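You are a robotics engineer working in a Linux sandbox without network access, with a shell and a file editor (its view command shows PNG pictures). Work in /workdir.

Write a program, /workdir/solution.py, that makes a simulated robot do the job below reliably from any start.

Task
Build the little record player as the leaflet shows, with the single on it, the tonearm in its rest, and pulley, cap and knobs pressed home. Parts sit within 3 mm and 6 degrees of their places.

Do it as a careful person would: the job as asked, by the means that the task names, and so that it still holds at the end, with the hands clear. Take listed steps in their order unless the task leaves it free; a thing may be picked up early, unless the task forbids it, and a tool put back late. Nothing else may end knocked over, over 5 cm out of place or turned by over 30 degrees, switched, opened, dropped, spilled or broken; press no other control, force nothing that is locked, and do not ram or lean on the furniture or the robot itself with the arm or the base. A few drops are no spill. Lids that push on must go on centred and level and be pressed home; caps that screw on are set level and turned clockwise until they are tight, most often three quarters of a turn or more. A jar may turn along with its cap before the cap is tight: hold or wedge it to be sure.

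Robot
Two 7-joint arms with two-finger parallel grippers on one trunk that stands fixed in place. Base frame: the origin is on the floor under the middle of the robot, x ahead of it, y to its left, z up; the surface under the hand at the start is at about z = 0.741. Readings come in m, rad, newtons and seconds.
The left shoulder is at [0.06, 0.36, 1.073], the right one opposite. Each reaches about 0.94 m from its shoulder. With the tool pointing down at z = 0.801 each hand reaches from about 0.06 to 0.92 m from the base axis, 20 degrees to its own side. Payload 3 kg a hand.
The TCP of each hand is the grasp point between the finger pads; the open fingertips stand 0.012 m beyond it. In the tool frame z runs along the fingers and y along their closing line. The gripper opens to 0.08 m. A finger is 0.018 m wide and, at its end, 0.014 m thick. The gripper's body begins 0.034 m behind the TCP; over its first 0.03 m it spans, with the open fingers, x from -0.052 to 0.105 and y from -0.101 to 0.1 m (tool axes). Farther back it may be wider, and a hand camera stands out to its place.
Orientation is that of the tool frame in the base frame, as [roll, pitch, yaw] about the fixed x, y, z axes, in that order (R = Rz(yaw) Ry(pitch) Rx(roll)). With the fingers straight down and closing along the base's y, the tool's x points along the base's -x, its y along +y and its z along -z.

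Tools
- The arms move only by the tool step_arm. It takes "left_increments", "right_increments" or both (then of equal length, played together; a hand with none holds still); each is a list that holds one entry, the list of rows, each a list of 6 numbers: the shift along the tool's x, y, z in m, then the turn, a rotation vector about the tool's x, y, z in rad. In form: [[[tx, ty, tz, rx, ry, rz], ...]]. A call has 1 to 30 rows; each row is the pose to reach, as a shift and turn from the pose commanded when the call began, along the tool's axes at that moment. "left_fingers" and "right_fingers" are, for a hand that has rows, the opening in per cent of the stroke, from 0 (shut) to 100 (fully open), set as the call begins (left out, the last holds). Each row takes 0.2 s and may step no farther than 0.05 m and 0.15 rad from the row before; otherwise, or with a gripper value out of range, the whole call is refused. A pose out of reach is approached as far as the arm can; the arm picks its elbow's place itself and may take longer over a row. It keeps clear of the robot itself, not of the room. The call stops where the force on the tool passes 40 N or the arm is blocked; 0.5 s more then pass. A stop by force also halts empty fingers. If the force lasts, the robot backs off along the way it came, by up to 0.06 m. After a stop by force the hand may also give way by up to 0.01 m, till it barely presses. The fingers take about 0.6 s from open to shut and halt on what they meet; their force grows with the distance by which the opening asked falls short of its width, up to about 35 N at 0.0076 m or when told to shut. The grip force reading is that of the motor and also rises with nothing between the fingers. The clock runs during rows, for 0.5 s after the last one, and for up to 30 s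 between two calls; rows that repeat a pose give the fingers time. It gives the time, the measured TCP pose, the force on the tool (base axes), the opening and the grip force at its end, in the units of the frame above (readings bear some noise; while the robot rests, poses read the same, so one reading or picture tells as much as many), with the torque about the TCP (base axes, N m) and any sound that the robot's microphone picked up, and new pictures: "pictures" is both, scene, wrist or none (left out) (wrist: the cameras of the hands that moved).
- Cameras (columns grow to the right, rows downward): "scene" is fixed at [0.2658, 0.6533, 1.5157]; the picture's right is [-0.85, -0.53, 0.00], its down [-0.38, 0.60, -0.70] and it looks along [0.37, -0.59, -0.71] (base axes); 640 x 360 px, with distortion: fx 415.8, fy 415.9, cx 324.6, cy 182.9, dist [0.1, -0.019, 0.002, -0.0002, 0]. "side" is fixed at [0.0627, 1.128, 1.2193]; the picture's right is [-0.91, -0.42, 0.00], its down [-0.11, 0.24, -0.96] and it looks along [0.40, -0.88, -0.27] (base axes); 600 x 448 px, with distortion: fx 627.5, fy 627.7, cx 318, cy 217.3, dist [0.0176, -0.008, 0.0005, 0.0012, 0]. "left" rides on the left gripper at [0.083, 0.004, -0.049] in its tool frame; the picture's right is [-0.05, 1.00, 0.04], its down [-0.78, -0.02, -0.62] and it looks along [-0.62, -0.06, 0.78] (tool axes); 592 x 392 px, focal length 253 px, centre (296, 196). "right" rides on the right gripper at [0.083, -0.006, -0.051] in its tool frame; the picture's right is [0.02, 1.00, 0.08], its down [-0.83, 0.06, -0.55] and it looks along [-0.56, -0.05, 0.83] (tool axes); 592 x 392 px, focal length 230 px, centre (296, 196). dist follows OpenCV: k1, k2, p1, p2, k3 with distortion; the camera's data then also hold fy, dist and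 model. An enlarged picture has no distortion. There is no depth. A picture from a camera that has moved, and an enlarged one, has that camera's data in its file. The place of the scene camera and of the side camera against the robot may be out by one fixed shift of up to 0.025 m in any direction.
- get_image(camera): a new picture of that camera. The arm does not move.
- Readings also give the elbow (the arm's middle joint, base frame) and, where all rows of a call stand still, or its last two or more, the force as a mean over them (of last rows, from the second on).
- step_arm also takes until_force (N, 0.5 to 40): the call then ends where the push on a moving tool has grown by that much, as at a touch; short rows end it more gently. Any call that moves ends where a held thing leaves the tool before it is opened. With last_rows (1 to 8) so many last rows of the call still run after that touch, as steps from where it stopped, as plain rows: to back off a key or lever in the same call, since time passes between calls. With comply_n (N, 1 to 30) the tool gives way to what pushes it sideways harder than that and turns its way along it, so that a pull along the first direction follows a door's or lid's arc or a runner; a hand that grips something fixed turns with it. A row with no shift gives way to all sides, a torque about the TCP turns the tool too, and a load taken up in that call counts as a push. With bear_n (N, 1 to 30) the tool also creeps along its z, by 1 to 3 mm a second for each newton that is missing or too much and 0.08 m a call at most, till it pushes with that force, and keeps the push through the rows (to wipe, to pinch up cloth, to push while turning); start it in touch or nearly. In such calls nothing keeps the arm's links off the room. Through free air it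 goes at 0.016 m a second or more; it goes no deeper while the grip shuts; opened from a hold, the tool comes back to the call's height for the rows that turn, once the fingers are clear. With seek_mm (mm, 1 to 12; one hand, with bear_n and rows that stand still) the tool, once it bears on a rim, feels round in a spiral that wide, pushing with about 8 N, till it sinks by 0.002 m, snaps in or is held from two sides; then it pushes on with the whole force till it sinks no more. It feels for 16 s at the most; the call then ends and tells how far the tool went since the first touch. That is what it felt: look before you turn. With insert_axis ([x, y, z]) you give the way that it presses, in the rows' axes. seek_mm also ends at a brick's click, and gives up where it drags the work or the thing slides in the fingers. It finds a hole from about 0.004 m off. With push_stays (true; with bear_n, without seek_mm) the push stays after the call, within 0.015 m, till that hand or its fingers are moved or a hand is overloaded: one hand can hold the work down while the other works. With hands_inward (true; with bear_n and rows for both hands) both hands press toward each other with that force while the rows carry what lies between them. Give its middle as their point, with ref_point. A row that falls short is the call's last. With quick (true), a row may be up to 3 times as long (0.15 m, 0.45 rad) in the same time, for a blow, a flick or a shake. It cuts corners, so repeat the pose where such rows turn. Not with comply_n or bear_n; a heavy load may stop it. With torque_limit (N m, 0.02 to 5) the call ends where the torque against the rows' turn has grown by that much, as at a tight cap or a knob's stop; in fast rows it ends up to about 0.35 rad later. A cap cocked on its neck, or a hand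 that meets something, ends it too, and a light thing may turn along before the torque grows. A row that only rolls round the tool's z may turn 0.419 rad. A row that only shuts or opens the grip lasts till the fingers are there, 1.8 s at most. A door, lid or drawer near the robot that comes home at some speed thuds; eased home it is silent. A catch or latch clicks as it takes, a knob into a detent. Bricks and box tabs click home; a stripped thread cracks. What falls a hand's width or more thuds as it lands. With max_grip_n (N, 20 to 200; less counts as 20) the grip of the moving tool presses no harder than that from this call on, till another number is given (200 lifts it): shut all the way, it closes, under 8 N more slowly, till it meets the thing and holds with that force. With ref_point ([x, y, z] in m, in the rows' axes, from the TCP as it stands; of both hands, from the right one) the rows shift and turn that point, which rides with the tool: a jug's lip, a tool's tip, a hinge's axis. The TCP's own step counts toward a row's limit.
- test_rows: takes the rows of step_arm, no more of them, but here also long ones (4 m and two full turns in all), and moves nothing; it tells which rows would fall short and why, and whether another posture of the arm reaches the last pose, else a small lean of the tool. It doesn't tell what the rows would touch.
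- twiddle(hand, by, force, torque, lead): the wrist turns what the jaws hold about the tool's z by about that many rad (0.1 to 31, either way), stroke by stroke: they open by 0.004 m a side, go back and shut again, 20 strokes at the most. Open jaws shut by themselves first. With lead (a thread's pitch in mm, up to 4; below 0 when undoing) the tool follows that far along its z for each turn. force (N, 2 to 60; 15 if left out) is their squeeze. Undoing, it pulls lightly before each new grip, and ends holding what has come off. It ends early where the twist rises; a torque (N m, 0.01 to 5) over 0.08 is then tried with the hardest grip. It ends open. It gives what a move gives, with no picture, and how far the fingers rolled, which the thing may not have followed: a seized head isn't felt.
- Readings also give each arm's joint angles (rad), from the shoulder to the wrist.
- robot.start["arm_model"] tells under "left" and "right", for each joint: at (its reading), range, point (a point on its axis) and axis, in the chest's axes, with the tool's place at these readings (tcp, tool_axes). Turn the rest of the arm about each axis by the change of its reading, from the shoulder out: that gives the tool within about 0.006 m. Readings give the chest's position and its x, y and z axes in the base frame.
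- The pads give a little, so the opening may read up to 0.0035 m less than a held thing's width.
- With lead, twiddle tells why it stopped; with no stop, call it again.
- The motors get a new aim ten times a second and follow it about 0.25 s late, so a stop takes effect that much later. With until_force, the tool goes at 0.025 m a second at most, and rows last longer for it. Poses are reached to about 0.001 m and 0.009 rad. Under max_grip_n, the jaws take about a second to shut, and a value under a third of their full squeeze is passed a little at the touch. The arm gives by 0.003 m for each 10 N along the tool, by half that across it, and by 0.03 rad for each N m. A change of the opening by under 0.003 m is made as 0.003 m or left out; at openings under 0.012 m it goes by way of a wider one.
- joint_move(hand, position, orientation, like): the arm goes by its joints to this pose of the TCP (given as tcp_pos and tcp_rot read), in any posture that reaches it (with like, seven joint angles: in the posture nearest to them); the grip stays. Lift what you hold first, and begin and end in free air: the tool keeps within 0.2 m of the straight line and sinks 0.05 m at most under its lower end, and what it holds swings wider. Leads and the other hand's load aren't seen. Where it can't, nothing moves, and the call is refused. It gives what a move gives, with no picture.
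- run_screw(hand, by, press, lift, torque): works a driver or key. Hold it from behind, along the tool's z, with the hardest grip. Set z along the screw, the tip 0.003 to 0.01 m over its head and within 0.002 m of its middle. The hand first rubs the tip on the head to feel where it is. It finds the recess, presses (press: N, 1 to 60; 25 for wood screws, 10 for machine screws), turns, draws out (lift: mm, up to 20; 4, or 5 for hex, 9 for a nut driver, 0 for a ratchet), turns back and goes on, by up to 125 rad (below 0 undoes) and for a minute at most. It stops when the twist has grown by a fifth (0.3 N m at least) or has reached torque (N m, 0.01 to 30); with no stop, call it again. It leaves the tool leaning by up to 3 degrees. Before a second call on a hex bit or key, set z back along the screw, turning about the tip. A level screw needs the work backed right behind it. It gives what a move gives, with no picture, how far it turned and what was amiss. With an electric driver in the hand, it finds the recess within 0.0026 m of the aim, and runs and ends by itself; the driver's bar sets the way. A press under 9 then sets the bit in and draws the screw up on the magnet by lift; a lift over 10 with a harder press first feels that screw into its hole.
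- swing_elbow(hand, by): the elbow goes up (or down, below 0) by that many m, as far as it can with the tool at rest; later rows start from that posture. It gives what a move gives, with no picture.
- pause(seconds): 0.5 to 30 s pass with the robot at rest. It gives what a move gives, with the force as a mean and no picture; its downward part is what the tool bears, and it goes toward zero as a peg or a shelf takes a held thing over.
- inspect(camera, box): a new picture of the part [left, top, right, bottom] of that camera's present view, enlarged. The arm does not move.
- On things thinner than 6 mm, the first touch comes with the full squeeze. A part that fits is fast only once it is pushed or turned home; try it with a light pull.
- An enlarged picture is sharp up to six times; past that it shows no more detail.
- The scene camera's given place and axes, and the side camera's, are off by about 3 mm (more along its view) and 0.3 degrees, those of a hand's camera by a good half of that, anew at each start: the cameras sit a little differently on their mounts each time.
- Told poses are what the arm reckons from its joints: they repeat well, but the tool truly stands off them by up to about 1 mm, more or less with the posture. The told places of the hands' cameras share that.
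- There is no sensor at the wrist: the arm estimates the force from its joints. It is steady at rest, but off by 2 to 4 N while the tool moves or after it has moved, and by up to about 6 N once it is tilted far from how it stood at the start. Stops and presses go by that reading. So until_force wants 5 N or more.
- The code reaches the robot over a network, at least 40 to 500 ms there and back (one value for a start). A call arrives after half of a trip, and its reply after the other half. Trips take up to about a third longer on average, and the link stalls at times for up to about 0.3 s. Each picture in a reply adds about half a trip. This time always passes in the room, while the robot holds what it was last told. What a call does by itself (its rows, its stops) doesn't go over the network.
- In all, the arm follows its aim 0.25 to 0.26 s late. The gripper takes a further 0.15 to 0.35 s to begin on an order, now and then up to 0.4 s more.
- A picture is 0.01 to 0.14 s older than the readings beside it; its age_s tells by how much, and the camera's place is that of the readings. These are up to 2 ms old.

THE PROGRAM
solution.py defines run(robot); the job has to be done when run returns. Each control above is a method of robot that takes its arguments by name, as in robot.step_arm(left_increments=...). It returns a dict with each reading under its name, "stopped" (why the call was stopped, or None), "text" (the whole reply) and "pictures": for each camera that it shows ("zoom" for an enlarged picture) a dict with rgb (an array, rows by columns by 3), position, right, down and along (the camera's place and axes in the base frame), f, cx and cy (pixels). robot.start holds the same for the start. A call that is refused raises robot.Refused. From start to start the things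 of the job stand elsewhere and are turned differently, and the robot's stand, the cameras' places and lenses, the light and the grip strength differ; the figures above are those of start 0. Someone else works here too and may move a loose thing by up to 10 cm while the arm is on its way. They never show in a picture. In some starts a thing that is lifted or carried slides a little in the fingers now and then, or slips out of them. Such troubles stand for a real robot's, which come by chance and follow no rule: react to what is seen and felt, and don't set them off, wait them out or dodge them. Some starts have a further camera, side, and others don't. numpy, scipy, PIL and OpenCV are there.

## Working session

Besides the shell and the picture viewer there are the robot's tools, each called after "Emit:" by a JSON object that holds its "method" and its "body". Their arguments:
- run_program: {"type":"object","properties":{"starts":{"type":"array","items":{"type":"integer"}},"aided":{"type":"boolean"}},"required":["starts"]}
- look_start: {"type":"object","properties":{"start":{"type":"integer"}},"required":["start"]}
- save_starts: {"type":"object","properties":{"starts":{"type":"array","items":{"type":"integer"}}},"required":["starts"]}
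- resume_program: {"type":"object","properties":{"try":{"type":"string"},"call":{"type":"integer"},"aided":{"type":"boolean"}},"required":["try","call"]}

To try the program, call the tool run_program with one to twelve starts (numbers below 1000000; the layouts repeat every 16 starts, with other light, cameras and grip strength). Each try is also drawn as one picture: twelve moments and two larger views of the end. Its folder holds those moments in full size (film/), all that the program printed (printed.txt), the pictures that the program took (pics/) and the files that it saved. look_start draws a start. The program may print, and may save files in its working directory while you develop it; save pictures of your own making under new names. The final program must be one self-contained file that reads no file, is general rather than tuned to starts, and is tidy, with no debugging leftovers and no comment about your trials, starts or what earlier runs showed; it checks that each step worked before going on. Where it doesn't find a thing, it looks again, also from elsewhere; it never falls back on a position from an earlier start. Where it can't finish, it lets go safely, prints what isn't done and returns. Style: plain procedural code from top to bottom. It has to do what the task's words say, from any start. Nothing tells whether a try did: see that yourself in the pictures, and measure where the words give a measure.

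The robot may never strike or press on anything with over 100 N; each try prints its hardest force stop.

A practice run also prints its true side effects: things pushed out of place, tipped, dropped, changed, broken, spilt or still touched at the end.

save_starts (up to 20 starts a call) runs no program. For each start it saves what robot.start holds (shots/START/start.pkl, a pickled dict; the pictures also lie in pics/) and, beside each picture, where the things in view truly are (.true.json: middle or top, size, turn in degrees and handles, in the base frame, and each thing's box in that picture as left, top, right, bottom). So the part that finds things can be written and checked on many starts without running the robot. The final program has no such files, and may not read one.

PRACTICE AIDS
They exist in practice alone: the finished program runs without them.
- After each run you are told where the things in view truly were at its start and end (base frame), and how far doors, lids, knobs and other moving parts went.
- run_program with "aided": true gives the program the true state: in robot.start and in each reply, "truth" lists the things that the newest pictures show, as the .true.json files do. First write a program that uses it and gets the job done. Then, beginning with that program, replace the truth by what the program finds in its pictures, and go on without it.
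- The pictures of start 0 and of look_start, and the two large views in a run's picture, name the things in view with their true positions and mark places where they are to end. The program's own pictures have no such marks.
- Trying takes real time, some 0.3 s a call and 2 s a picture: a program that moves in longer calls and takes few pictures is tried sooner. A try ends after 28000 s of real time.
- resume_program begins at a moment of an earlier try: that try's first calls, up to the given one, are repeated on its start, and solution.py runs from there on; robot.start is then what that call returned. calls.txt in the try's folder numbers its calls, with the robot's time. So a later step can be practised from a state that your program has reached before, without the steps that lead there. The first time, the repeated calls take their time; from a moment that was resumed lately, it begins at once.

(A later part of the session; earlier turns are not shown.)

```bash
cd /workdir && sed -n 620,1130p solution.py
```

```text
    ends, leans = [], []
    for pose in (start, goal):
        middle = bearing(hand, pose[:3, 3]) - SIDES[hand] * np.pi / 4
        yaw = middle + wrapped(heading(pose) - middle)
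        ends.append((np.linalg.norm(pose[:2, 3] - shoulder[:2]), bearing(hand, pose[:3, 3]), pose[2, 3], yaw))
        leans.append(frame(axes=yawed(-yaw) @ pose[:3, :3]))
    count = 4 + 3 * int(max(apart(start, goal) / 0.03, abs(ends[1][3] - ends[0][3]) / 0.11))
    poses = [frame(shoulder + yawed(angle) @ [out, 0, z - shoulder[2]], yawed(yaw)) @ blend(*leans, k / (count - 1))
             for k, (out, angle, z, yaw) in enumerate(np.linspace(*ends, count))]
    poses = [drawn_in(hand, pose) for pose in poses]
    points = [hand_points(opening(hand))] + (lumps(held['kind'], held['grip']) if held else [])
    heights = np.maximum(widened(height_map(held), 0.015), WORLD['table'] + 0.04)
    lifts = np.array([max(sunk(heights, placed(pose, np.vstack(points))) + 0.014, 0) for pose in poses])
    ramps = 0.012 * np.maximum(np.abs(np.subtract.outer(range(count), range(count))) - 3, 0)
    return [shifted(pose, UP * rise) for pose, rise in zip(poses, (lifts - ramps).max(1))][::3] + [goal]


def tangled(hand):
    """Whether an arm's elbow has wandered far round, where its joints run out of room."""
    angles = WORLD['now'][f'{hand}_joint angles']
    return max(abs(angles[0]) - 0.7, abs(angles[2])) > 1.1


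def untangle(robot, hand):
    """Parks an arm in the posture that it began in."""
    goal = parked(hand)
    follow(robot, hand, [shifted(aim(hand), max((goal - aim(hand))[2, 3], 0) * UP)])
    follow(robot, hand, route(hand, goal))
    if tool(hand)[2, 3] < goal[2, 3] - 0.08:
        return
    try:
        WORLD['now'] = robot.joint_move(hand=hand, position=goal[:3, 3].tolist(),
                                        orientation=Rotation.from_matrix(goal[:3, :3]).as_euler('xyz').tolist(),
                                        like=[float(angle) for angle in robot.start[f'{hand}_joint angles']])
    except robot.Refused:
        return
    WORLD['aim'][hand] = tool(hand)


def travel(robot, hand, goal, alone=True):
    """Takes a hand to a pose in free air, with the other one out of its way; tells whether it got there."""
    for other in SIDES:
        if alone and other != hand and not near(tool(other), parked(other), 0.05, 3.2):
            travel(robot, other, parked(other), False)
    for again in (False, True):
        if again or tangled(hand):
            untangle(robot, hand)
        if follow(robot, hand, route(hand, goal)) and near(tool(hand), goal, 0.005, 0.022):
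            return True
        if WORLD['held'] and empty(hand):
            return False
        if overloaded():
            break
    WORLD['misses'].append((hand, goal))
    return False


# ---------------------------------------------------------------- hand cameras

def cover(view, points):
    """Marks the part of a picture that a convex lump hides."""
    hull = cv2.convexHull(np.rint(project(view, points)).astype(np.int32))
    cv2.fillConvexPoly(view['open'], hull, 0)
    cv2.polylines(view['open'], [hull], True, 0, 2 + int(0.012 * view['f']))


def camera_pose(picture):
    left, _, right = np.linalg.svd(np.c_[picture['right'], picture['down'], picture['along']])
    return frame(picture['position'], left @ right)


def view_of(picture, pose, width, correction):
    """A picture with its camera's data, its edges and a mask of what the hand leaves open."""
    view = {'rgb': picture['rgb'], 'pose': camera_pose(picture) @ correction, 'f': picture['f'], 'blurs': {},
            'centre': np.array([picture['cx'], picture['cy']]) - 0.5,
            'open': np.zeros(picture['rgb'].shape[:2], np.uint8)}
    view['edges'] = edge_field(blurred(view, 1.0))
    view['open'][3:-3, 3:-3] = 255
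    cover(view, placed(pose, lattice((-0.024, 0.024), (-0.102, 0.102), (-0.034, -0.07))))
    for levels in (FINGER[:2, 0], FINGER[1:3, 0], FINGER[2:, 0]):
        for lump in finger_points(width, levels, 2):
            cover(view, placed(pose, lump))
    return view


def snap(robot, hand, points):
    """A picture from a hand's camera, enlarged as far as it still shows these points."""
    camera = WORLD['camera'][hand]
    size = camera['size']
    spots = np.clip(project({**camera, 'pose': tool(hand) @ camera['mount']}, points), 0, size)
    half = size / 2 * np.clip(((np.ptp(spots, axis=0) + 12) / size).max(), 1 / 6, 1)
    middle = np.clip((spots.min(0) + spots.max(0)) / 2, half, size - half)
    box = np.rint([middle - half, middle + half]).astype(int).ravel().tolist()
    picture = robot.inspect(camera=hand, box=box)['pictures']['zoom']
    return {**view_of(picture, tool(hand), opening(hand), camera['correction']), 'hand': hand}


def eye_at(hand, place, axes):
    """The tool pose that puts the hand's camera at this place."""
    return frame(place - axes @ WORLD['camera'][hand]['mount'][:3, 3], axes)


def look_at(robot, points, height, attempt=0, thing=None):
    """Two pictures of these points from side by side; later attempts come from other directions."""
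    centre, heights = (points.min(0) + points.max(0)) / 2, height_map(thing)
    solid, body = widened(height_map(), 0.015), hand_points(0.08)
    options = []
    for hand, swing, back in itertools.product(SIDES, wrapped(circling(8)), (0.3, 0.0, 0.6)):
        eyes = [centre + yawed(swing) @ [-back * height, side * 0.065, height] for side in (-1, 1)]
        poses = [eye_at(hand, eye, pointing(swing, 0.42 - np.arctan(back))) for eye in eyes]
        cost = (3 * np.mean([hidden(eye, points, heights) for eye in eyes]) + 0.5 * abs(back - 0.3)
                + (0.1 + 0.3 * min(attempt, 1)) * abs(wrapped(swing - 2.0 * attempt))
                + 0.5 * apart(poses[0], tool(hand)) - SIDES[hand] * centre[1]
                + 50 * any(sunk(solid, placed(pose, body)) > -0.02 for pose in poses))
        options.append((cost, hand, sorted(poses, key=lambda pose: apart(pose, tool(hand)))))
    views = []
    for _ in range(3):
        _, hand, poses = min(options, key=lambda option: option[0] + strain(option[1], *option[2]))
        views = []
        for pose in poses:
            arrived = travel(robot, hand, pose)
            if opening(hand) < 0.075:
                set_fingers(robot, hand, 0.08)
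            views.append(snap(robot, hand, points))
            if not arrived and not near(tool(hand), pose, 0.03, 0.2):
                break
        else:
            break
    return views


def tone_misfit(points, ranges, pose, views, heights):
    """How far the colour at these points of a part lies outside the given ranges."""
    points = placed(pose, WORLD['scale'] * points)
    tones = np.vstack([(sample(view['rgb'], project(view, points))[in_sight(view, points, heights)] + 1.0)
                       / WORLD['camera'][view['hand']]['grey'] for view in views])
    if len(tones) < 10:
        return 0.2
    red, green, blue = np.log(np.median(tones, 0))
    colour = np.array([max(red, green, blue), red - green, green - blue])
    return np.abs(colour - np.clip(colour, *np.transpose(ranges))) @ [0.3, 0.6, 0.6]


def colour_misfit(kind, pose, views, heights):
    """How badly the colours fit a part; the tonearm has a bright rod and, on its back, shows a white cartridge."""
    if kind in COLOURS:
        body = np.vstack([SHAPES[kind]['points'] * share for share in (0.6, 0.8, 0.9)])
        return tone_misfit(body, COLOURS[kind], pose, views, heights)
    if kind != 'tonearm':
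        return 0.0
    misfit = 2 * tone_misfit(lattice((-1, 0, 1), range(-120, -12, 4), (-1, 0, 1)), ROD_COLOUR, pose, views, heights)
    if pose[2, 2] < -0.5:
        misfit += tone_misfit(lattice((-2, 0, 2), range(-150, -136, 3), [-9]), COLOURS['ring'], pose, views, heights)
    return misfit


# ---------------------------------------------------------------- finding things

def patch(centre, x, y):
    """The corners of a level rectangle with these half sides."""
    return centre + lattice((-x, x), (-y, y), [0])


def scan(kind, views, centre, yaws, half, cell, heights=None):
    """The best match for a large, level thing within half of centre, as (score, pose)."""
    guesses = [(kind, frame(centre, yawed(yaw))) for yaw in yaws]
    scores, shares = sum(sweep(view, guesses, half, cell, heights) for view in views)
    scores /= np.maximum(shares, 0.6 * len(views))
    which, *shift = np.unravel_index(scores.argmax(), scores.shape)
    return scores.max(), shifted(guesses[which][1], np.r_[np.array(shift) - round(half / cell), 0] * cell)


def sightings(robot, hand):
    """Pictures of the plinth from many sides and distances, each with the pose that it shows."""
    plinth, solid, seen = the('plinth')['pose'], widened(height_map(), 0.02), []
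    for swing, lean, distance in ((0, 0.15, 0.36), (0, 0.1, 0.18), (1.2, 0.3, 0.18), (1.2, -0.2, 0.34),
                                  (-1.2, -0.2, 0.34), (-1.2, -0.1, 0.19), (-2.4, 0.2, 0.18), (-2.4, 0.75, 0.34)):
        axes = pointing(bearing(hand, plinth[:3, 3]) + SIDES[hand] * swing, lean)
        goal = eye_at(hand, plinth[:3, 3] - distance * axes @ unit(np.array([-0.42, 0, 1])), axes)
        if strain(hand, goal) > 50 or sunk(solid, placed(goal, hand_points(0.08))) > -0.01:
            continue
        travel(robot, hand, goal)
        view = snap(robot, hand, placed(plinth, patch(0, 0.16, 0.125)))
        poses = [scan('plinth', [view], plinth[:3, 3] + rise * UP, [heading(plinth)], 0.03, 0.003)[1]
                 for rise in (-0.01, 0, 0.01)]
        score, pose = best_fit('plinth', poses, [view], 0.008, (0.02, 0.02, 0.02, 0.01, 0.01, 0.05))
        seen.append((score, {**view, 'blurs': {}}, pose))
    return [(view, pose) for score, view, pose in seen if score > max(0.35, 0.75 * max(map(first, seen)))]


def calibrate(seen):
    """Works out the plinth's pose, the kit's scale and the errors of the cameras' mounts from the sightings."""
    plinth, marks = the('plinth'), lattice((-100, 100), (-70, 70), [0])

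    def unpacked(x):
        corrections = {hand: frame(error[:3], turn(error[3:])) for hand, error in zip(SIDES, x[5:].reshape(2, 6))}
        return plinth['pose'] @ frame(x[:3], yawed(x[3])), WORLD['scale'] * (1 + x[4]), corrections

    def errors(x):
        pose, scale, corrections = unpacked(x)
        misses = [np.cross(placed(relative(view['pose'] @ corrections[view['hand']], pose), scale * marks),
                           unit(placed(relative(view['pose'], shown), WORLD['scale'] * marks))) for view, shown in seen]
        return np.r_[np.ravel(misses) / 0.0005, x[5:] / np.tile([0.002, 0.002, 0.004, 0.004, 0.004, 0.004], 2)]

    if any(sum(view['hand'] == hand for view, _ in seen) < 4 for hand in SIDES):
        return False
    result = least_squares(errors, np.zeros(17), x_scale=0.001, loss='soft_l1')
    if np.abs(result.fun).max() > 8:
        return False
    plinth['pose'], WORLD['scale'], corrections = unpacked(result.x)
    for hand in SIDES:
        WORLD['camera'][hand]['correction'] = corrections[hand]
    return True


def sight_plinth(robot, centre):
    """The plinth's rough pose from high over a spot, or None."""
    for attempt, shift in enumerate((0, 0.2, -0.2, 0)):
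        spot = centre + [0, shift, 0]
        views = look_at(robot, patch(spot, 0.25, 0.4), 0.42, attempt)
        _, pose = scan('plinth', views[:1], spot, circling(120), 0.35, 0.005)
        pose = fit('plinth', pose, views[:1], 0.012, (0.02, 0.02, 0.03, 0, 0, 0.1))
        if agreement('plinth', pose, views[:1]) > 0.3:
            return pose
    return None


def find_bench(robot):
    """Finds the plinth, calibrates both cameras on it, and finds the board under it and the leaflet behind it."""
    for _ in range(3):
        pose = sight_plinth(robot, np.array([0.6, 0, WORLD['table'] + 0.055]))
        if pose is None:
            return False
        WORLD['things'] = [{'kind': 'plinth', 'pose': pose}]
        if calibrate([sighting for hand in SIDES for sighting in sightings(robot, hand)]):
            break
    else:
        return False
    plinth = the('plinth')['pose']
    centre = plinth[:3, 3] - 46 * WORLD['scale'] * UP
    WORLD['table'] = centre[2] - 10 * WORLD['scale']
    heights, views = height_map(), []
    for hand, side in SIDES.items():
        travel(robot, hand, eye_at(hand, centre + [-0.14, 0.15 * side, 0.45], pointing(0, 0.2)))
        views.append(snap(robot, hand, patch(centre, 0.3, 0.55)))
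    _, pose = scan('board', views, centre, heading(plinth) + np.arange(-0.7, 0.7, 0.015), 0.2, 0.005, heights)
    pose = fit('board', pose, views, 0.008, (0.02, 0.02, 0, 0, 0, 0.05), heights)
    WORLD['things'].append({'kind': 'board', 'pose': pose})
    felt = placed(pose, lattice(np.linspace(-0.35, 0.35, 60), np.linspace(-0.13, 0.13, 20), [0]))
    for view in views:
        tones = sample(view['rgb'], project(view, felt))[in_sight(view, felt, heights)]
        WORLD['camera'][view['hand']]['grey'] = np.median(tones, 0) + 1
    behind = np.r_[placed(plinth, [-0.13, 0.22, 0])[:2], WORLD['table']]
    yaws = heading(plinth) + np.arange(-0.6, 0.6, 0.025)
    pages = [(*scan(kind, views, behind, yaws, 0.18, 0.005, heights), kind) for kind in LEAFLETS]
    score, place, kind = max(pages, key=first)
    if score > 0.3:
        WORLD['things'].append({'kind': kind, 'pose': place})
    return agreement('board', pose, views, heights) > 0.25


def blob_contrast(view, grid, cell):
    """How far the colour at each spot differs from all that lies round it, at any of the small parts' sizes."""
    opponents = np.float32([[0.58, 2, 1.1], [0.58, -2, 1.1], [0.58, 0, -2.2]])
    image, best = sample(blurred(view, 1.0), project(view, grid)) @ opponents, 0
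    for radius in np.array([0.0065, 0.01, 0.015, 0.022]) / cell:
        soft = cv2.GaussianBlur(image, (0, 0), 0.22 * radius)
        way = unit(soft - cv2.GaussianBlur(image, (0, 0), 0.8 * radius))
        ring = [np.roll(soft, shift, (0, 1)) for shift in np.rint(radius * around(12)[:, :2]).astype(int)]
        best = np.maximum(best, np.min([((soft - other) * way).sum(2) for other in ring], 0))
    return best


def blobs(views, centre, level):
    """Spots round centre where a small part may lie with its middle this high over the ground, as (score, pose)."""
    cell, heights = 0.0015, height_map()
    xs, ys = np.arange(-0.17, 0.17, cell), np.arange(-0.24, 0.24, cell)
    grid = centre + np.dstack(np.meshgrid(xs, ys, [0.0], indexing='ij'))
    grid[..., 2] = cv2.morphologyEx(height_at(heights, grid), cv2.MORPH_OPEN, np.ones((31, 31), np.uint8)) + level
    total, count = 0, 0
    for view in views:
        seen = in_sight(view, grid, heights)
        contrast = cv2.dilate(blob_contrast(view, grid, cell) * seen, np.ones((7, 7), np.uint8))
        total, count = total + np.log1p(contrast / 10) * seen, count + seen
    scores = cv2.GaussianBlur(total / (count + 0.2), (0, 0), 2)
    peaks = np.argwhere((scores == cv2.dilate(scores, np.ones((19, 19), np.uint8))) & (scores > 1.0))
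    for kinds, doubt in ((('platter', 'single'), 0.5), (LEAFLETS, 9)):
        bare = height_map(*(thing for thing in WORLD['things'] if thing['kind'] in kinds))
        scores -= doubt * (height_at(widened(heights - bare, 0.006), grid) > 0)
    return [(scores[i, j], frame(grid[i, j])) for i, j in peaks if scores[i, j] > 1.0]


def attitudes(kind, pose):
    """The ways a small part can lie, or those close to a large part's rough pose."""
    if kind == 'rest':
        return [yawed(a) @ turn(tip) for tip in ((0, 0, 0), (np.pi / 2, 0, 0), (0, np.pi / 2, 0)) for a in circling(24)]
    if kind in COLOURS:
        tips = (0, 1), (0.35, 8), (0.72, 16), (np.pi / 2, 24), (np.pi, 1)
        return [yawed(a) @ turn([0, tip, 0]) for tip, count in tips for a in circling(count)]
    if kind == 'tonearm':
        return [yawed(heading(pose) + a) @ turn([tip, 0, 0]) for a in (-0.04, -0.02, 0, 0.02, 0.04)
                for tip in (-0.1, -0.05, 0, 0.05, 0.1, 0.15)]
    tips = np.vstack([0 * UP, 0.1 * around(6), 0.22 * around(10), 0.38 * around(16)])
    return [turn(tip) @ yawed(heading(pose)) for tip in tips]


def matches(views, guesses, cell, heights):
    """Outlines, given as (kind, pose) over one spot, shifted to where each fits best, with the likeliest first."""
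    maps = [sweep(view, guesses, 30 * cell, cell, heights) for view in views]
    maps = [scores / np.maximum(shares, 0.6) for scores, shares in maps]
    rays = [(guesses[0][1] - view['pose'])[:3, 3] for view in views]
    best, shifts = np.full(len(guesses), -np.inf), np.zeros((len(guesses), 3))
    for rise in np.arange(-0.018, 0.025, 0.002) * max(1000 * cell, 1):
        scores = sum(np.roll(one, np.rint(rise * ray[:2] / ray[2] / cell).astype(int), (1, 2))
                     for one, ray in zip(maps, rays)).reshape(len(guesses), -1)
        better = scores.max(1) > best
        shifts[better, :2] = (np.c_[np.unravel_index(scores[better].argmax(1), (61, 61))] - 30) * cell
        shifts[better, 2], best[better] = rise, scores[better].max(1)
    return [(guesses[k][0], shifted(guesses[k][1], shifts[k])) for k in np.argsort(-best)]


def tumbled(views, spot, kind, heights):
    """The likeliest poses of a large part that may have fallen: its axis is sought, its turn, and its axis again."""
    middle = frame([0, -0.06 * (kind == 'tonearm'), 0])
    if kind == 'tonearm':
        axes = [(-0.03, a, (tip, 0, 0)) for a in np.linspace(-0.6, 0.6, 41) for tip in np.linspace(-0.5, 0.5, 13)]
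        turns = [(0, a, (0, roll, 0)) for a in circling(2) for roll in circling(24)]
        finer = [(0, a, (tip, 0, 0)) for a in np.linspace(-0.1, 0.1, 13) for tip in np.linspace(-0.18, 0.18, 13)]
    else:
        tips = np.vstack([0.11 * k * around(1 + 5 * k) for k in range(6)])
        axes = [(rise, 0, tip) for rise in (0, -0.026, -0.013, 0.013, 0.026) for tip in tips]
        turns = [(0, a, (0, 0, 0)) for a in circling(30, 2 * np.pi / 3)]
        finer = [(0, 0, tip / 4) for tip in tips]
    poses = [frame(placed(spot, middle[:3, 3]), yawed(heading(spot))) @ np.linalg.inv(middle)]
    for changes, cell in ((axes, 0.0025), (turns, 0.0018), (finer, 0.0012), (turns, 0.0012)):
        guesses = [(kind, poses[0] @ middle @ frame(rise * UP, yawed(a) @ turn(tip)) @ np.linalg.inv(middle))
                   for rise, a, tip in changes]
        poses[1:] = [fit(kind, pose, views, 0.005, (0.006,) * 3 + (0.1,) * 3, heights)
                     for _, pose in matches(views, guesses, cell, None)[:8]]
        poses.sort(key=lambda pose: -agreement(kind, pose, views, heights))
    return poses[:2]


def identify(views, spot, kinds, heights):
    """Which of these kinds lies at a spot and how, as (score, kind, pose)."""
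    cell = 0.0007 if kinds[0] in COLOURS else 0.0012
    guesses = [(kind, frame(spot[:3, 3], axes)) for kind in kinds for axes in attitudes(kind, spot)]
    ranked, results = matches(views, guesses, cell, heights), []
    for kind in kinds:
        poses = [pose for other, pose in ranked if other == kind]
        level = next(pose for pose in poses if tilt(pose) < 0.01)
        for pose in [level] + (poses[:2] if len(kinds) > 1 else poses[:6] + [spot]):
            pose = fit(kind, pose, views, 3 * cell, (0.004,) * 3 + (0.2,) * 3, heights)
            results.append(judged(kind, pose, views, heights))
    score, kind, pose = max(results, key=first)
    if kind in COLOURS:
        others = [upended(pose), frame(pose[:3, 3], yawed(heading(pose)))]
    else:
        others = tumbled(views, spot, kind, heights) if score < 0.6 else []
    for pose in others:
        pose = fit(kind, pose, views, 0.002, (0.003,) * 3 + (0.1,) * 3, heights)
        results.append(judged(kind, pose, views, heights))
    return max(results, key=first)


def upended(pose):
    return pose @ frame(axes=turn([np.pi, 0, 0]))


def judged(kind, pose, views, heights):
    """A match as (score, kind, pose); a part is taken to lean or to stand on its head only where that shows clearly."""
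    score = agreement(kind, pose, views, heights) - colour_misfit(kind, pose, views, heights)
    pose = upended(pose) if kind in EITHER_WAY_UP and pose[2, 2] < 0 else pose
    return score - 0.08 * (pose[2, 2] < -0.5) - min(0.1 * abs(np.sin(2 * tilt(pose))), 0.04), kind, pose


def examine(robot, spot, kinds, attempt=0, thing=None, margin=0.0):
    """The thing of one of these kinds at a spot, or None; if faint or partly out of view, it gets a second look."""
    small, before = kinds[0] in COLOURS, None
    for look in (attempt, attempt + 1):
        points = spot[:3, 3] + 0.028 * around(12) if small else extent({'kind': kinds[0], 'pose': spot})
        points = np.vstack([points + shift for shift in margin * around(4)])
        views = look_at(robot, points, margin + (0.17 if small else 0.21), look, thing)
        score, kind, pose = identify(views, spot, kinds, height_map(thing, the('board')))
        at_seat = thing and apart(pose, seat_of(thing)) < 0.009 and (pose - seat_of(thing))[2, 3] > -0.004
        if score < (0.65 if small and not at_seat and claimed(pose, 0.009, thing) else 0.35):
            break
        found = {'kind': kind, 'pose': pose}
        framed = np.abs(extent(found) - np.clip(extent(found), points.min(0), points.max(0)))[:, :2].max() < 0.012
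        confirmed = before == kind and np.linalg.norm((pose - spot)[:3, 2:] * [0.01, 1]) < 0.003
        if confirmed or (score > 0.53 and (framed or before)):
            return found
        before, spot, margin = kind, pose, 0.0
    return None


def claimed(pose, reach, own=None):
    """Whether a spot is within reach of a pin, a stand or a small part that is known already."""
    solids = [lump[:, :2] for thing in WORLD['things'] if thing is not own
              for lump in lumps(thing['kind'], thing['pose']) if len(lump) > 4]
    return any(np.ptp(solid, axis=0).max() < 0.045 and np.linalg.norm(solid.mean(0) - pose[:2, 3]) < reach
               for solid in solids)


def missing():
    kinds = [kind for kind, _ in STEPS]
    for thing in WORLD['things']:
        if thing['kind'] in kinds:
            kinds.remove(thing['kind'])
    return kinds


def search_large(robot, surveys, attempt):
    """Looks closely at whatever may be a missing large part, first at the height where it usually lies."""
    for kind, levels, yaws in (('platter', (8, 34, 60, 84), circling(20, 2 * np.pi / 3)),
                               ('single', (30, 4, 52, 74), [0]), ('tonearm', (19, 48, 76), circling(144))):
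        for group, least in ((levels[:1], 0.3), (levels, 0.2)):
            if kind not in missing():
                break
            heights = height_map(the('board'))
            leads = [scan(kind, views, centre + level * WORLD['scale'] * UP, yaws, 0.22, 0.0025, heights)
                     for views, centre in surveys for level in group]
            for score, spot in sorted(leads, key=first, reverse=True)[:len(group)]:
                found = score > least and kind in missing() and examine(robot, spot, [kind], attempt)
                if found:
                    WORLD['things'].append(found)


def search_small(robot, surveys, attempt):
    """Looks closely at whatever may be a missing small part, till a number of spots have shown none."""
    leads = [(score - 0.4 * sum(apart(spot, other) < 0.014 for other in WORLD['blanks']), spot)
             for survey in surveys for score, spot in blobs(*survey, 0.036 if attempt == 2 else 0.012)]
    tried, patience = [], 5 + 2 * attempt
    for score, spot in sorted(leads, key=first, reverse=True):
        if not patience or not set(missing()) & set(COLOURS):
            break
        if claimed(spot, 0.014 - 0.003 * attempt) or any(apart(spot, other) < 0.014 for other in tried):
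            continue
        tried.append(spot)
        beside = [thing['kind'] for thing in WORLD['things'] if apart(thing['pose'], spot) < 0.04]
        found = examine(robot, spot, [kind for kind in COLOURS if kind in missing() or kind not in beside], attempt)
        if found and found['kind'] in missing() and not claimed(found['pose'], 0.009):
            WORLD['things'].append(found)
        else:
            WORLD['blanks'].append(spot)
            patience -= 1


def search(robot, centres, attempt):
    """Looks over the table round these spots for the parts that are missing."""
    surveys = [(look_at(robot, patch(centre, 0.14, 0.21), 0.34, attempt), centre) for centre in centres]
    search_large(robot, surveys, attempt)
    search_small(robot, surveys, attempt)


def search_table(robot, attempt):
    spots = [(-0.36, -0.14), (-0.36, 0.08), (0, 0.08), (0, -0.14), (0.36, -0.14), (0.36, 0.08)]
    search(robot, placed(the('board')['pose'], (1 + 0.15 * attempt) * np.c_[spots, np.zeros(6)]), attempt)


def forget(thing):
    WORLD['things'] = [other for other in WORLD['things'] if other is not thing]


def locate(robot, thing, doubts):
    """Measures a part anew, searching for it if it is no longer where it was; tells whether it was found."""
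    kind, last = thing['kind'], thing['pose']
    looks = [(last, 0.0)] * 2 + [(seat_of(thing), 0.0)] * int(apart(last, seat_of(thing)) < 0.04)
    for attempt, (spot, margin) in enumerate(looks + [(last, 0.07)] * 2 * (kind not in COLOURS)):
        found = examine(robot, spot, [kind], attempt + doubts, thing, margin)
        if found:
            thing['pose'] = found['pose']
            return True
    forget(thing)
    for attempt in range(4):
        known = len(WORLD['things'])
        if attempt:
            search_table(robot, attempt - 1)
        else:
            search(robot, [np.r_[last[:2, 3], the('board')['pose'][2, 3]]], 0)
        for found in WORLD['things'][known:]:
            if found['kind'] == kind:
                forget(found)
                thing['pose'] = found['pose']
                WORLD['things'].append(thing)
                return True
    return False


def move_plinth(pose):
    """Notes a new pose of the plinth; what is mounted on it goes along."""
    change = pose @ np.linalg.inv(the('plinth')['pose'])
    for thing in WORLD['things']:
        if thing['kind'] == 'plinth' or thing.get('mounted'):
            thing['pose'] = change @ thing['pose']


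def snap_past_load(robot, hand, points):
    view, held = snap(robot, hand, points), WORLD['held']
    for lump in lumps(held['kind'], tool(hand) @ held['grip']) if held else ():
        cover(view, lump)
    return view


def plinth_in_place(robot, hand, thing):
    """Measures the plinth round a part that is in or over its seat; tells whether it is about where it was."""
    plinth, heights = the('plinth')['pose'], height_map(the('plinth'), WORLD['held'])
    views = [snap_past_load(robot, hand, patch(seat_of(thing)[:3, 3], 0.1, 0.1))]
    dragged = shifted(plinth, (thing['pose'] - seat_of(thing))[:3, 3] * [1, 1, 0])
    score, pose = best_fit('plinth', [plinth, dragged], views, 0.004, (0.004, 0.004, 0.0002, 0, 0, 0.01), heights)
    if score > 0.3:
```

```bash
cd /workdir && sed -n 1130,1480p solution.py
```

```text
    if score > 0.3:
        trust = 0.3 if WORLD['held'] and thing['kind'] == 'single' else 1
        move_plinth(blend(plinth, shifted(pose, (plinth - pose)[2, 3] * UP), trust))
    return score > 0.3


def refind_plinth(robot, hand):
    """Looks for the plinth from higher up."""
    plinth = the('plinth')['pose']
    travel(robot, hand, eye_at(hand, plinth[:3, 3] + [-0.1, 0, 0.34], pointing(0, 0.1)))
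    views = [snap_past_load(robot, hand, patch(plinth[:3, 3], 0.28, 0.28))]
    _, pose = scan('plinth', views, plinth[:3, 3], heading(plinth) + np.arange(-0.7, 0.7, 0.02), 0.14, 0.003)
    move_plinth(best_fit('plinth', [plinth, pose], views, 0.006, (0.01, 0.01, 0, 0, 0, 0.05))[1])


# ---------------------------------------------------------------- choosing grips

def sizes(thing):
    return WORLD['scale'] * np.array(SIZES[thing['kind']])


def seat_of(thing):
    return the('plinth')['pose'] @ frame(WORLD['scale'] * np.array(thing['seat']))


def rise_of(thing):
    """How high over its seat a part first meets its pin or socket."""
    _, _, _, foot, top = sizes(thing)
    return top - foot - WORLD['scale'] * thing['seat'][2]


def room(thing):
    """The height map without a thing, as it is and with two margins."""
    heights = height_map(thing)
    return [heights, widened(heights, 0.003), widened(heights, 0.009)]


def crowding(maps, points):
    """A cost for a hand that comes close to other things, prohibitive where it would meet them."""
    depths = np.array([sunk(heights, points) for heights in maps])
    return np.clip(depths / 0.002, 0, 1) @ [40, 3, 1] + 2000 * max(depths[0], 0)


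def leaning(pose):
    return np.pi - tilt(pose)


def upright(thing):
    """Whether a part can be taken from above, square to its own axis."""
    return thing['pose'][2, 2] > (0.97 if thing['kind'] in COLOURS else 0.8)


def closing_lines(thing):
    """The directions along which the fingers can close on a part, as (direction, width there, cost)."""
    kind, (x, y, z), width = thing['kind'], thing['pose'][:3, :3].T, sizes(thing)[0]
    if kind == 'tonearm':
        return [(x, width, 0)]
    if kind in ('rod', 'hub'):
        return [(turn(roll * y) @ x, width, 0) for roll in np.linspace(-0.4, 0.4, 11)]
    if kind == 'platter' or (kind != 'rest' and abs(z[2]) > 0.97):
        return [(unit(np.cross(z, way)), width, 0) for way in around(24)[:12]]
    over_corners = [(way, np.ptp(extent(thing) @ way), 14) for way in around(24)[:12]]
    if kind == 'rest':
        return [(line, size, 0) for line, size in ((y, width), (x, 1.5 * width)) if abs(line[2]) < 0.72] + over_corners
    return [(unit(np.cross(z, UP)), width, 0)] + [(z, -2 * sizes(thing)[3], 0)] * int(abs(z[2]) < 0.2) + over_corners


def handholds(thing):
    """Where a part can be gripped, as (cost, piece); the tonearm also offers its rod and the weight's stud."""
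    if thing['kind'] != 'tonearm':
        return [(0, thing)]
    level = frame(thing['pose'][:3, 3], closing(thing['pose'][:3, 1]) * [-1, 1, -1])
    rods = [(y / 8 + 15 * (not upright(thing)), {'kind': 'rod', 'pose': level @ frame([0, -y * WORLD['scale'], 0])})
            for y in (25, 35, 50, 60, 80, 95, 110)]
    if not upright(thing):
        return rods + [(0, {'kind': 'hub', 'pose': level})]
    return rods + [(0, thing), (14, {'kind': 'stud', 'pose': thing['pose'] @ frame([0, 33 * WORLD['scale'], 0])})]


def closing(line):
    """Tool axes with the fingers closing along a line and pointing down as far as that lets them."""
    ahead = unit(np.cross(line, np.cross(line, UP)))
    return np.c_[np.cross(line, ahead), line, ahead]


def rim_grips(thing, maps):
    """Ways to take the single with one finger in its hole and one at its rim, the tips down on what lies under it."""
    width, ways = sizes(thing)[0] + 0.009, []
    points, tips = hand_points(width), np.vstack(finger_points(width, [12], 4))
    for way, side, share in itertools.product(around(36), (1, -1), (0, 0.5, 1)):
        hole, rim = placed(thing['pose'], np.outer([18.4, 87.4], WORLD['scale'] * way))
        goal = frame((hole + rim) / 2, closing(side * unit((rim - hole) * [1, 1, share])))
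        goal = goal @ frame(-UP * max(sunk(maps[0], placed(goal, tips)), 0.003))
        depths = 12 - 1000 * placed(np.linalg.inv(goal), [hole, rim])[:, 2]
        if depths.min() > -1.5 and depths.max() < 19:
            cost = crowding(maps, placed(goal, points)) + 30 / (depths.min() + 3) + 0.4 * np.ptp(depths) + leaning(goal)
            ways += [(cost + strain(hand, goal, shifted(goal, 0.04 * UP)), hand, goal @ frame(0.002 * UP), width)
                     for hand in SIDES]
    return ways


def grips(thing, maps, offsets=(0,)):
    """Ways to take a part, with the pads beside its middle by these offsets, as (cost, hand, tool pose, opening)."""
    if thing['kind'] == 'single':
        return rim_grips(thing, maps)
    pose, (_, low, high, _, _) = thing['pose'], sizes(thing)
    band = placed(pose, np.outer(np.arange(low, high, 0.0005), UP))
    if upright(thing):
        slides = np.unique(np.maximum(high + np.array([-0.002, 0.001, 0.004, 0.006]), low + 0.0135))
    else:
        slides = np.unique(np.maximum(low + np.array([0.008, 0.012, 0.015, 0.018]), 0))
    ways = []
    for (line, width, base), side in itertools.product(closing_lines(thing), (1, -1)):
        level = closing(side * line)
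        square = np.arctan2(*(-pose[:3, 2] @ level)[::2])
        leans = square + np.array([-0.3, -0.15, 0, 0.15, 0.3, 0.6]) if upright(thing) else np.arange(-0.56, 0.85, 0.08)
        may_slide = abs(line @ pose[:3, 2]) < 0.5 and pose[2, 2] > -0.5
        for gap, offset in itertools.product((0.014, 0.007), offsets):
            points = hand_points(width + gap)
            for lean, slide in itertools.product(leans, slides if may_slide else [0]):
                goal = frame(placed(pose, slide * UP) + offset * level[:, 0], level @ turn([0, lean, 0]))
                goal = shifted(goal, UP * np.clip(sunk(maps[0], placed(goal, points)) + 0.0013, 0, 0.014))
                x, _, z = 1000 * placed(np.linalg.inv(goal), band).T
                contact = 0.5 * np.sum((abs(x) < 7.5) & (z > -6.5) & (z < 11) & (abs(x) + z < 17))
                if contact >= 2.5:
                    cost = base + crowding(maps, placed(goal, points)) + 20 / contact + 2 * leaning(goal) + 0.01 / gap
                    cost += 400 * abs(offset)
                    ways += [(cost + strain(hand, goal, shifted(goal, 0.04 * UP)), hand, goal, width + gap)
                             for hand in SIDES]
    return ways


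def seatings(thing, hand, grip, maps):
    """Tool poses that put a part, held at grip in the tool's frame, into its seat, as (cost, pose).

    The finger in the single's hole stays over the spindle; let go, the single slides down round the adaptor.
    """
    seat, points, ways = seat_of(thing), hand_points(sizes(thing)[0] + 0.008), []
    inward = unit(the('plinth')['pose'][:3, 3] - seat[:3, 3])
    for angle in circling({'tonearm': 1, 'rest': 2}.get(thing['kind'], 24)):
        goal = seat @ frame(axes=yawed(angle)) @ np.linalg.inv(grip)
        if thing['kind'] == 'single':
            goal = shifted(goal, UP * np.clip(sunk(maps[2], placed(goal, points)) + 0.0005, 0, 0.03))
        if leaning(goal) < 0.5:
            ways.append((strain(hand, goal, shifted(goal, 0.05 * UP)) + crowding(maps, placed(goal, points))
                         + 6 * leaning(goal) + 0.2 * (1 + goal[:3, 0] @ inward), goal))
    return ways


def free_spots(thing, heights):
    """Open, flat spots on the felt or the plinth from which a hand can take a part to its seat, as (cost, place)."""
    seat, spots = seat_of(thing)[:3, 3], []
    need = np.linalg.norm(extent(thing) - thing['pose'][:3, 3], axis=1).max() + 0.012
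    for base in (the('board')['pose'], the('plinth')['pose']):
        flat = np.abs(heights - base[2, 3]) < 0.001
        clear = cv2.distanceTransform(flat.astype(np.uint8), cv2.DIST_L2, 5) * MAP_CELL
        for spot in placed(base, lattice(np.arange(-0.36, 0.37, 0.015), np.arange(-0.15, 0.16, 0.015), [0])):
            if height_at(clear, spot) > min(need, 0.05):
                onward = min(strain(hand, *(frame(p, pointing(bearing(hand, p), -0.3)) for p in (spot, seat)))
                             for hand in SIDES)
                way = np.linalg.norm(spot - seat) + np.linalg.norm(spot - thing['pose'][:3, 3])
                spots.append((onward + 2 * way + 60 * max(need + 0.025 - height_at(clear, spot), 0), spot))
    chosen = []
    for cost, spot in sorted(spots, key=first):
        if len(chosen) < 8 and all(np.linalg.norm(spot - other) > 0.07 for _, other in chosen):
            chosen.append((cost, spot))
    return chosen


def settling(thing):
    """The tilt from which a part that is let go still rights itself, with a margin."""
    return 0.5 * np.arctan2(sizes(thing)[0], -2 * sizes(thing)[3])


def stances(thing, grip):
    """Tool axes that bring a held part nearest to upright, or else onto its side, as (cost, axes, on its side)."""
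    if thing['kind'] == 'tonearm':
        angles = np.linspace(-0.8, 0.8, 21)
        options = [pointing(0, lean) @ turn([roll, 0, 0]) for lean in angles for roll in angles]
        axes = min(options, key=lambda axes: tilt(axes @ grip[:3]) + 2 * abs(axes[2] @ grip[:3, 1]))
        return [(8 + 6 * tilt(axes @ grip[:3]), axes, False)]
    leans = np.arange(-0.72, 1.1, 0.04)
    tilts = np.array([tilt(pointing(0, lean) @ grip[:3]) for lean in leans])
    choices = {np.argmin(tilts + 9 * (abs(leans) > limit)) for limit in (0.5, 0.62, 0.81, 0.93, 1.02)}
    standing = [(8 + 6 * tilts[k] + 15 * max(abs(leans[k] - 0.1) - 0.7, 0), pointing(0, leans[k]), False)
                for k in choices if tilts[k] < settling(thing)]
    choices = {np.argmin(abs(tilts - 1.5) + 9 * (abs(leans) > limit)) for limit in (0.5, 0.81, 0.93, 1.1)}
    return standing or [(16 + 40 * abs(tilts[k] - 1.5) + 6 * thing['stopovers'], pointing(0, leans[k]), True)
                        for k in choices]


def stopovers(thing, hand, grip, maps, spots):
    """Tool poses that set a held part down for a new grip, or bring it as low as the hand can, as (cost, pose)."""
    width, _, _, foot, _ = sizes(thing)
    points, body, ways = hand_points(max(width, -2 * foot) + 0.008), np.vstack(lumps(thing['kind'], grip)), []
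    for base, axes, lying in stances(thing, grip):
        height = -(body @ axes[2]).min()
        fall = max(0.001 - (points @ axes[2]).min() - height, 0)
        base += fall * (50 if thing['kind'] == 'tonearm' else 400 if lying else 3000)
        for (extra, spot), yaw in itertools.product(spots, circling(12)):
            goal = frame(spot - yawed(yaw) @ axes @ grip[:3, 3] * [1, 1, 0] + (height + fall) * UP, yawed(yaw) @ axes)
            cost = base + extra + strain(hand, goal) + crowding(maps, placed(goal, points))
            cost += 30 * (np.ptp(height_at(maps[0], extent({**thing, 'pose': goal @ grip}))) > 0.003)
            if lying:
                following = frame(spot + 0.016 * UP, pointing(np.arctan2(*(goal @ grip)[1::-1, 2]), 0.7))
                cost += crowding(maps, placed(following, points)) + min(strain(other, following) for other in SIDES)
            ways.append((cost, goal))
    return ways


def cheapest(ways, start):
    """The best of these (cost, pose), with a liking for those that need no further turn from start."""
    angles = [np.linalg.norm(difference(start, goal)[3:]) for _, goal in ways]
    return min([(cost + 0.3 * angle + 0.4 * (angle > 0.15), goal) for (cost, goal), angle in zip(ways, angles)],
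               key=first, default=(np.inf, start))


def destination(thing, hand, start, grip, maps, spots, may_seat=True):
    """Where best to take a part from the tool pose start, as (cost, tool pose, whether that is its seat)."""
    direct = (*cheapest(seatings(thing, hand, grip, maps) if may_seat else [], start), True)
    if direct[0] < 9:
        return direct
    return min(direct, (*cheapest(stopovers(thing, hand, grip, maps, spots), start), False), key=first)


def choose_grip(thing, offsets=(0,)):
    """The grip that is best together with what has to follow it, as (hand, tool pose, opening), or None."""
    maps, ways = room(thing), []
    spots = free_spots(thing, maps[0])
    for extra, piece in handholds(thing):
        for cost, hand, goal, width in grips(piece, maps, offsets):
            cost += extra + 0.1 * abs(heading(goal))
            cost += sum(3 * (goal[:3, 1] @ other[:3, 1]) ** 4 for other in thing['tried'] if apart(goal, other) < 0.01)
            askew = leaning(relative(goal, thing['pose']))
            least = cost + 8 * (askew > 0.5) + (8 + 6 * thing['stopovers']) * (askew > 1 + settling(thing))
            ways.append((least + 30 * max(askew - 2.4, 0) * (thing['kind'] in COLOURS), cost, hand, goal, width))
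    best, chosen = 90, None
    for least, cost, hand, goal, width in sorted((way for way in ways if way[1] < 50), key=first)[:250]:
        if least > best - 0.5:
            break
        onward = destination(thing, hand, goal, relative(goal, thing['pose']), maps, spots)[0]
        if cost + onward < best and onward < 60:
            best, chosen = cost + onward, (hand, goal, width)
    return chosen


# ---------------------------------------------------------------- handling a part with one hand

# The ways a part can slip between the pads: shifts and turns in the tool's axes.
SLIPS = np.array([(x, 0, z, 0, 0, 0) for x in np.linspace(-0.005, 0.005, 5) for z in np.linspace(-0.005, 0.01, 7)]
                 + [(0, 0, 0, *(angle * axis)) for angle in (-0.36, -0.24, -0.14, -0.06, 0.06, 0.14, 0.24, 0.36)
                    for axis in np.eye(3)[1:]])


def release(robot, hand):
    """Opens the fingers a little and draws the hand back."""
    follow(robot, hand, [tool(hand)] * 3, width=max(opening(hand), 0.008) + 0.009)
    WORLD['held'] = None
    back = aim(hand) @ frame(-0.02 * UP)
    follow(robot, hand, [back, shifted(back, 0.02 * UP)], step=0.012)


def unmoved(robot, hand, thing):
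    """A last look at a part from over it; tells whether it still lies there."""
    kind, heights = thing['kind'], height_map(thing, the('board'))
    views = [snap(robot, hand, np.vstack([extent(thing), patch(thing['pose'][:3, 3], 0.025, 0.025)]))]
    score, pose = best_fit(kind, [thing['pose']], views, 0.002, (0.002, 0.002, 0.0002, 0, 0, 0.02), heights)
    if drawn(views[0], kind, thing['pose'], heights)[3] < 0.3:
        return True
    if score < 0.3 or apart(pose, thing['pose']) > 0.004:
        return False
    thing['pose'] = pose
    return True


def lift(robot, hand, thing):
    """Lifts a gripped part; one that brings the plinth up with it is set back. Tells whether it came free."""
    start, on_pin = aim(hand), apart(thing['pose'], seat_of(thing)) < 0.004
    clear = (seat_of(thing) - thing['pose'])[2, 3] + rise_of(thing) + 0.005
    follow(robot, hand, [shifted(start, max(0.025, clear * on_pin) * UP)], step=0.003 if on_pin else 0.006)
    if on_pin and not plinth_in_place(robot, hand, thing):
        lower(robot, hand, start, np.arange(0.024, 0, -0.002))
        release(robot, hand)
        return False
    return True


def take(robot, thing, hand, goal, width):
    """Grips a part and lifts it clear; tells whether it is between the fingers."""
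    before, back = thing['pose'], -closing(goal[:3, 1])[:, 2]
    seen_twice = any(apart(goal, other) < 0.004 for other in thing['tried'])
    thing['tried'].append(goal)
    if not travel(robot, hand, shifted(goal, (0.03 - sizes(thing)[3]) * back)):
        return False
    if not unmoved(robot, hand, thing) and not seen_twice:
        return False
    goal = shifted(goal, (thing['pose'] - before)[:3, 3])
    set_fingers(robot, hand, width)
    way_down = [shifted(goal, height * back) for height in (0.028, 0.022, 0.016, 0.012, 0.008, 0.004, 0.002, 0)]
    if not follow(robot, hand, way_down, step=0.007, until_force=9) and not near(tool(hand), goal, 0.0035, 0.03):
        follow(robot, hand, [shifted(goal, 0.04 * back)])
        return False
    set_fingers(robot, hand, 0)
    if empty(hand) or not width - 0.019 < opening(hand) < width - 0.004:
        release(robot, hand)
        return False
    grip = relative(tool(hand), thing['pose'])
    thing.update(hand=hand, grip=grip, first_grip=grip, match=0.7, tried=[])
    WORLD['held'] = thing
    return lift(robot, hand, thing)


def measure_grip(robot, hand, thing):
    """Measures how a part sits in the fingers now; if it matches worse than before, it may have slipped."""
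    kind, axes, play = thing['kind'], tool(hand)[:3, :3], (0.002,) * 3 + (0.08,) * 3
    expected = thing['pose'] = tool(hand) @ thing['grip']
    views = [snap(robot, hand, np.vstack([extent(thing), patch(expected[:3, 3], 0.024, 0.024)]))]
    score, pose = best_fit(kind, [expected, tool(hand) @ thing['first_grip']], views, 0.002, play)
    for size in (1, 0.4) if score < 0.88 * thing['match'] else ():
        slipped = [frame(pose[:3, 3] + axes @ slip[:3], turn(axes @ slip[3:]) @ pose[:3, :3]) for slip in size * SLIPS]
        rival = best_fit(kind, slipped, views, 0.002, play)
        if rival[0] > score + 0.04:
            score, pose = rival
    if score > 0.3:
        thing.update(pose=pose, grip=relative(tool(hand), pose), match=max(score, 0.6))


def lower(robot, hand, goal, heights, force=9):
    """Lowers a hand through these heights over a pose till it meets something; returns the height that is left."""
    follow(robot, hand, [shifted(goal, height * UP) for height in heights], until_force=force)
    return (tool(hand) - goal)[2, 3]


def insert(robot, hand, goal, rise, spiral):
    """Lowers a held part by feel onto its pin, which it meets at rise over its seat; tells whether it went on."""
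    follow(robot, hand, [shifted(goal, (rise + 0.006) * UP), shifted(goal, (rise + 0.003) * UP)], step=0.01)
    heights = np.r_[rise + np.arange(0.002, -0.004, -0.001), np.arange(rise - 0.005, 0, -0.002), 0]
    left = lower(robot, hand, goal, heights)
    if left > 0.004 and not empty(hand):
        left = lower(robot, hand, goal, np.r_[np.arange(left, 0, -0.001), 0], 14)
    if left > 0.004 and not empty(hand):
        down = -UP @ aim(hand)[:3, :3]
        follow(robot, hand, [aim(hand)] * 5, bear_n=10, seek_mm=spiral, insert_axis=down.tolist())
        felt = (tool(hand) - goal)[:3, 3] * [1, 1, 0]
        goal = shifted(goal, unit(felt) * max(np.linalg.norm(felt) - 0.0015, 0))
        left = lower(robot, hand, goal, np.r_[np.arange((tool(hand) - goal)[2, 3], 0, -0.002), 0])
    if left > 0.004:
        follow(robot, hand, [shifted(aim(hand), (rise + 0.014 - left) * UP)], step=0.005)
    return left <= 0.004
```

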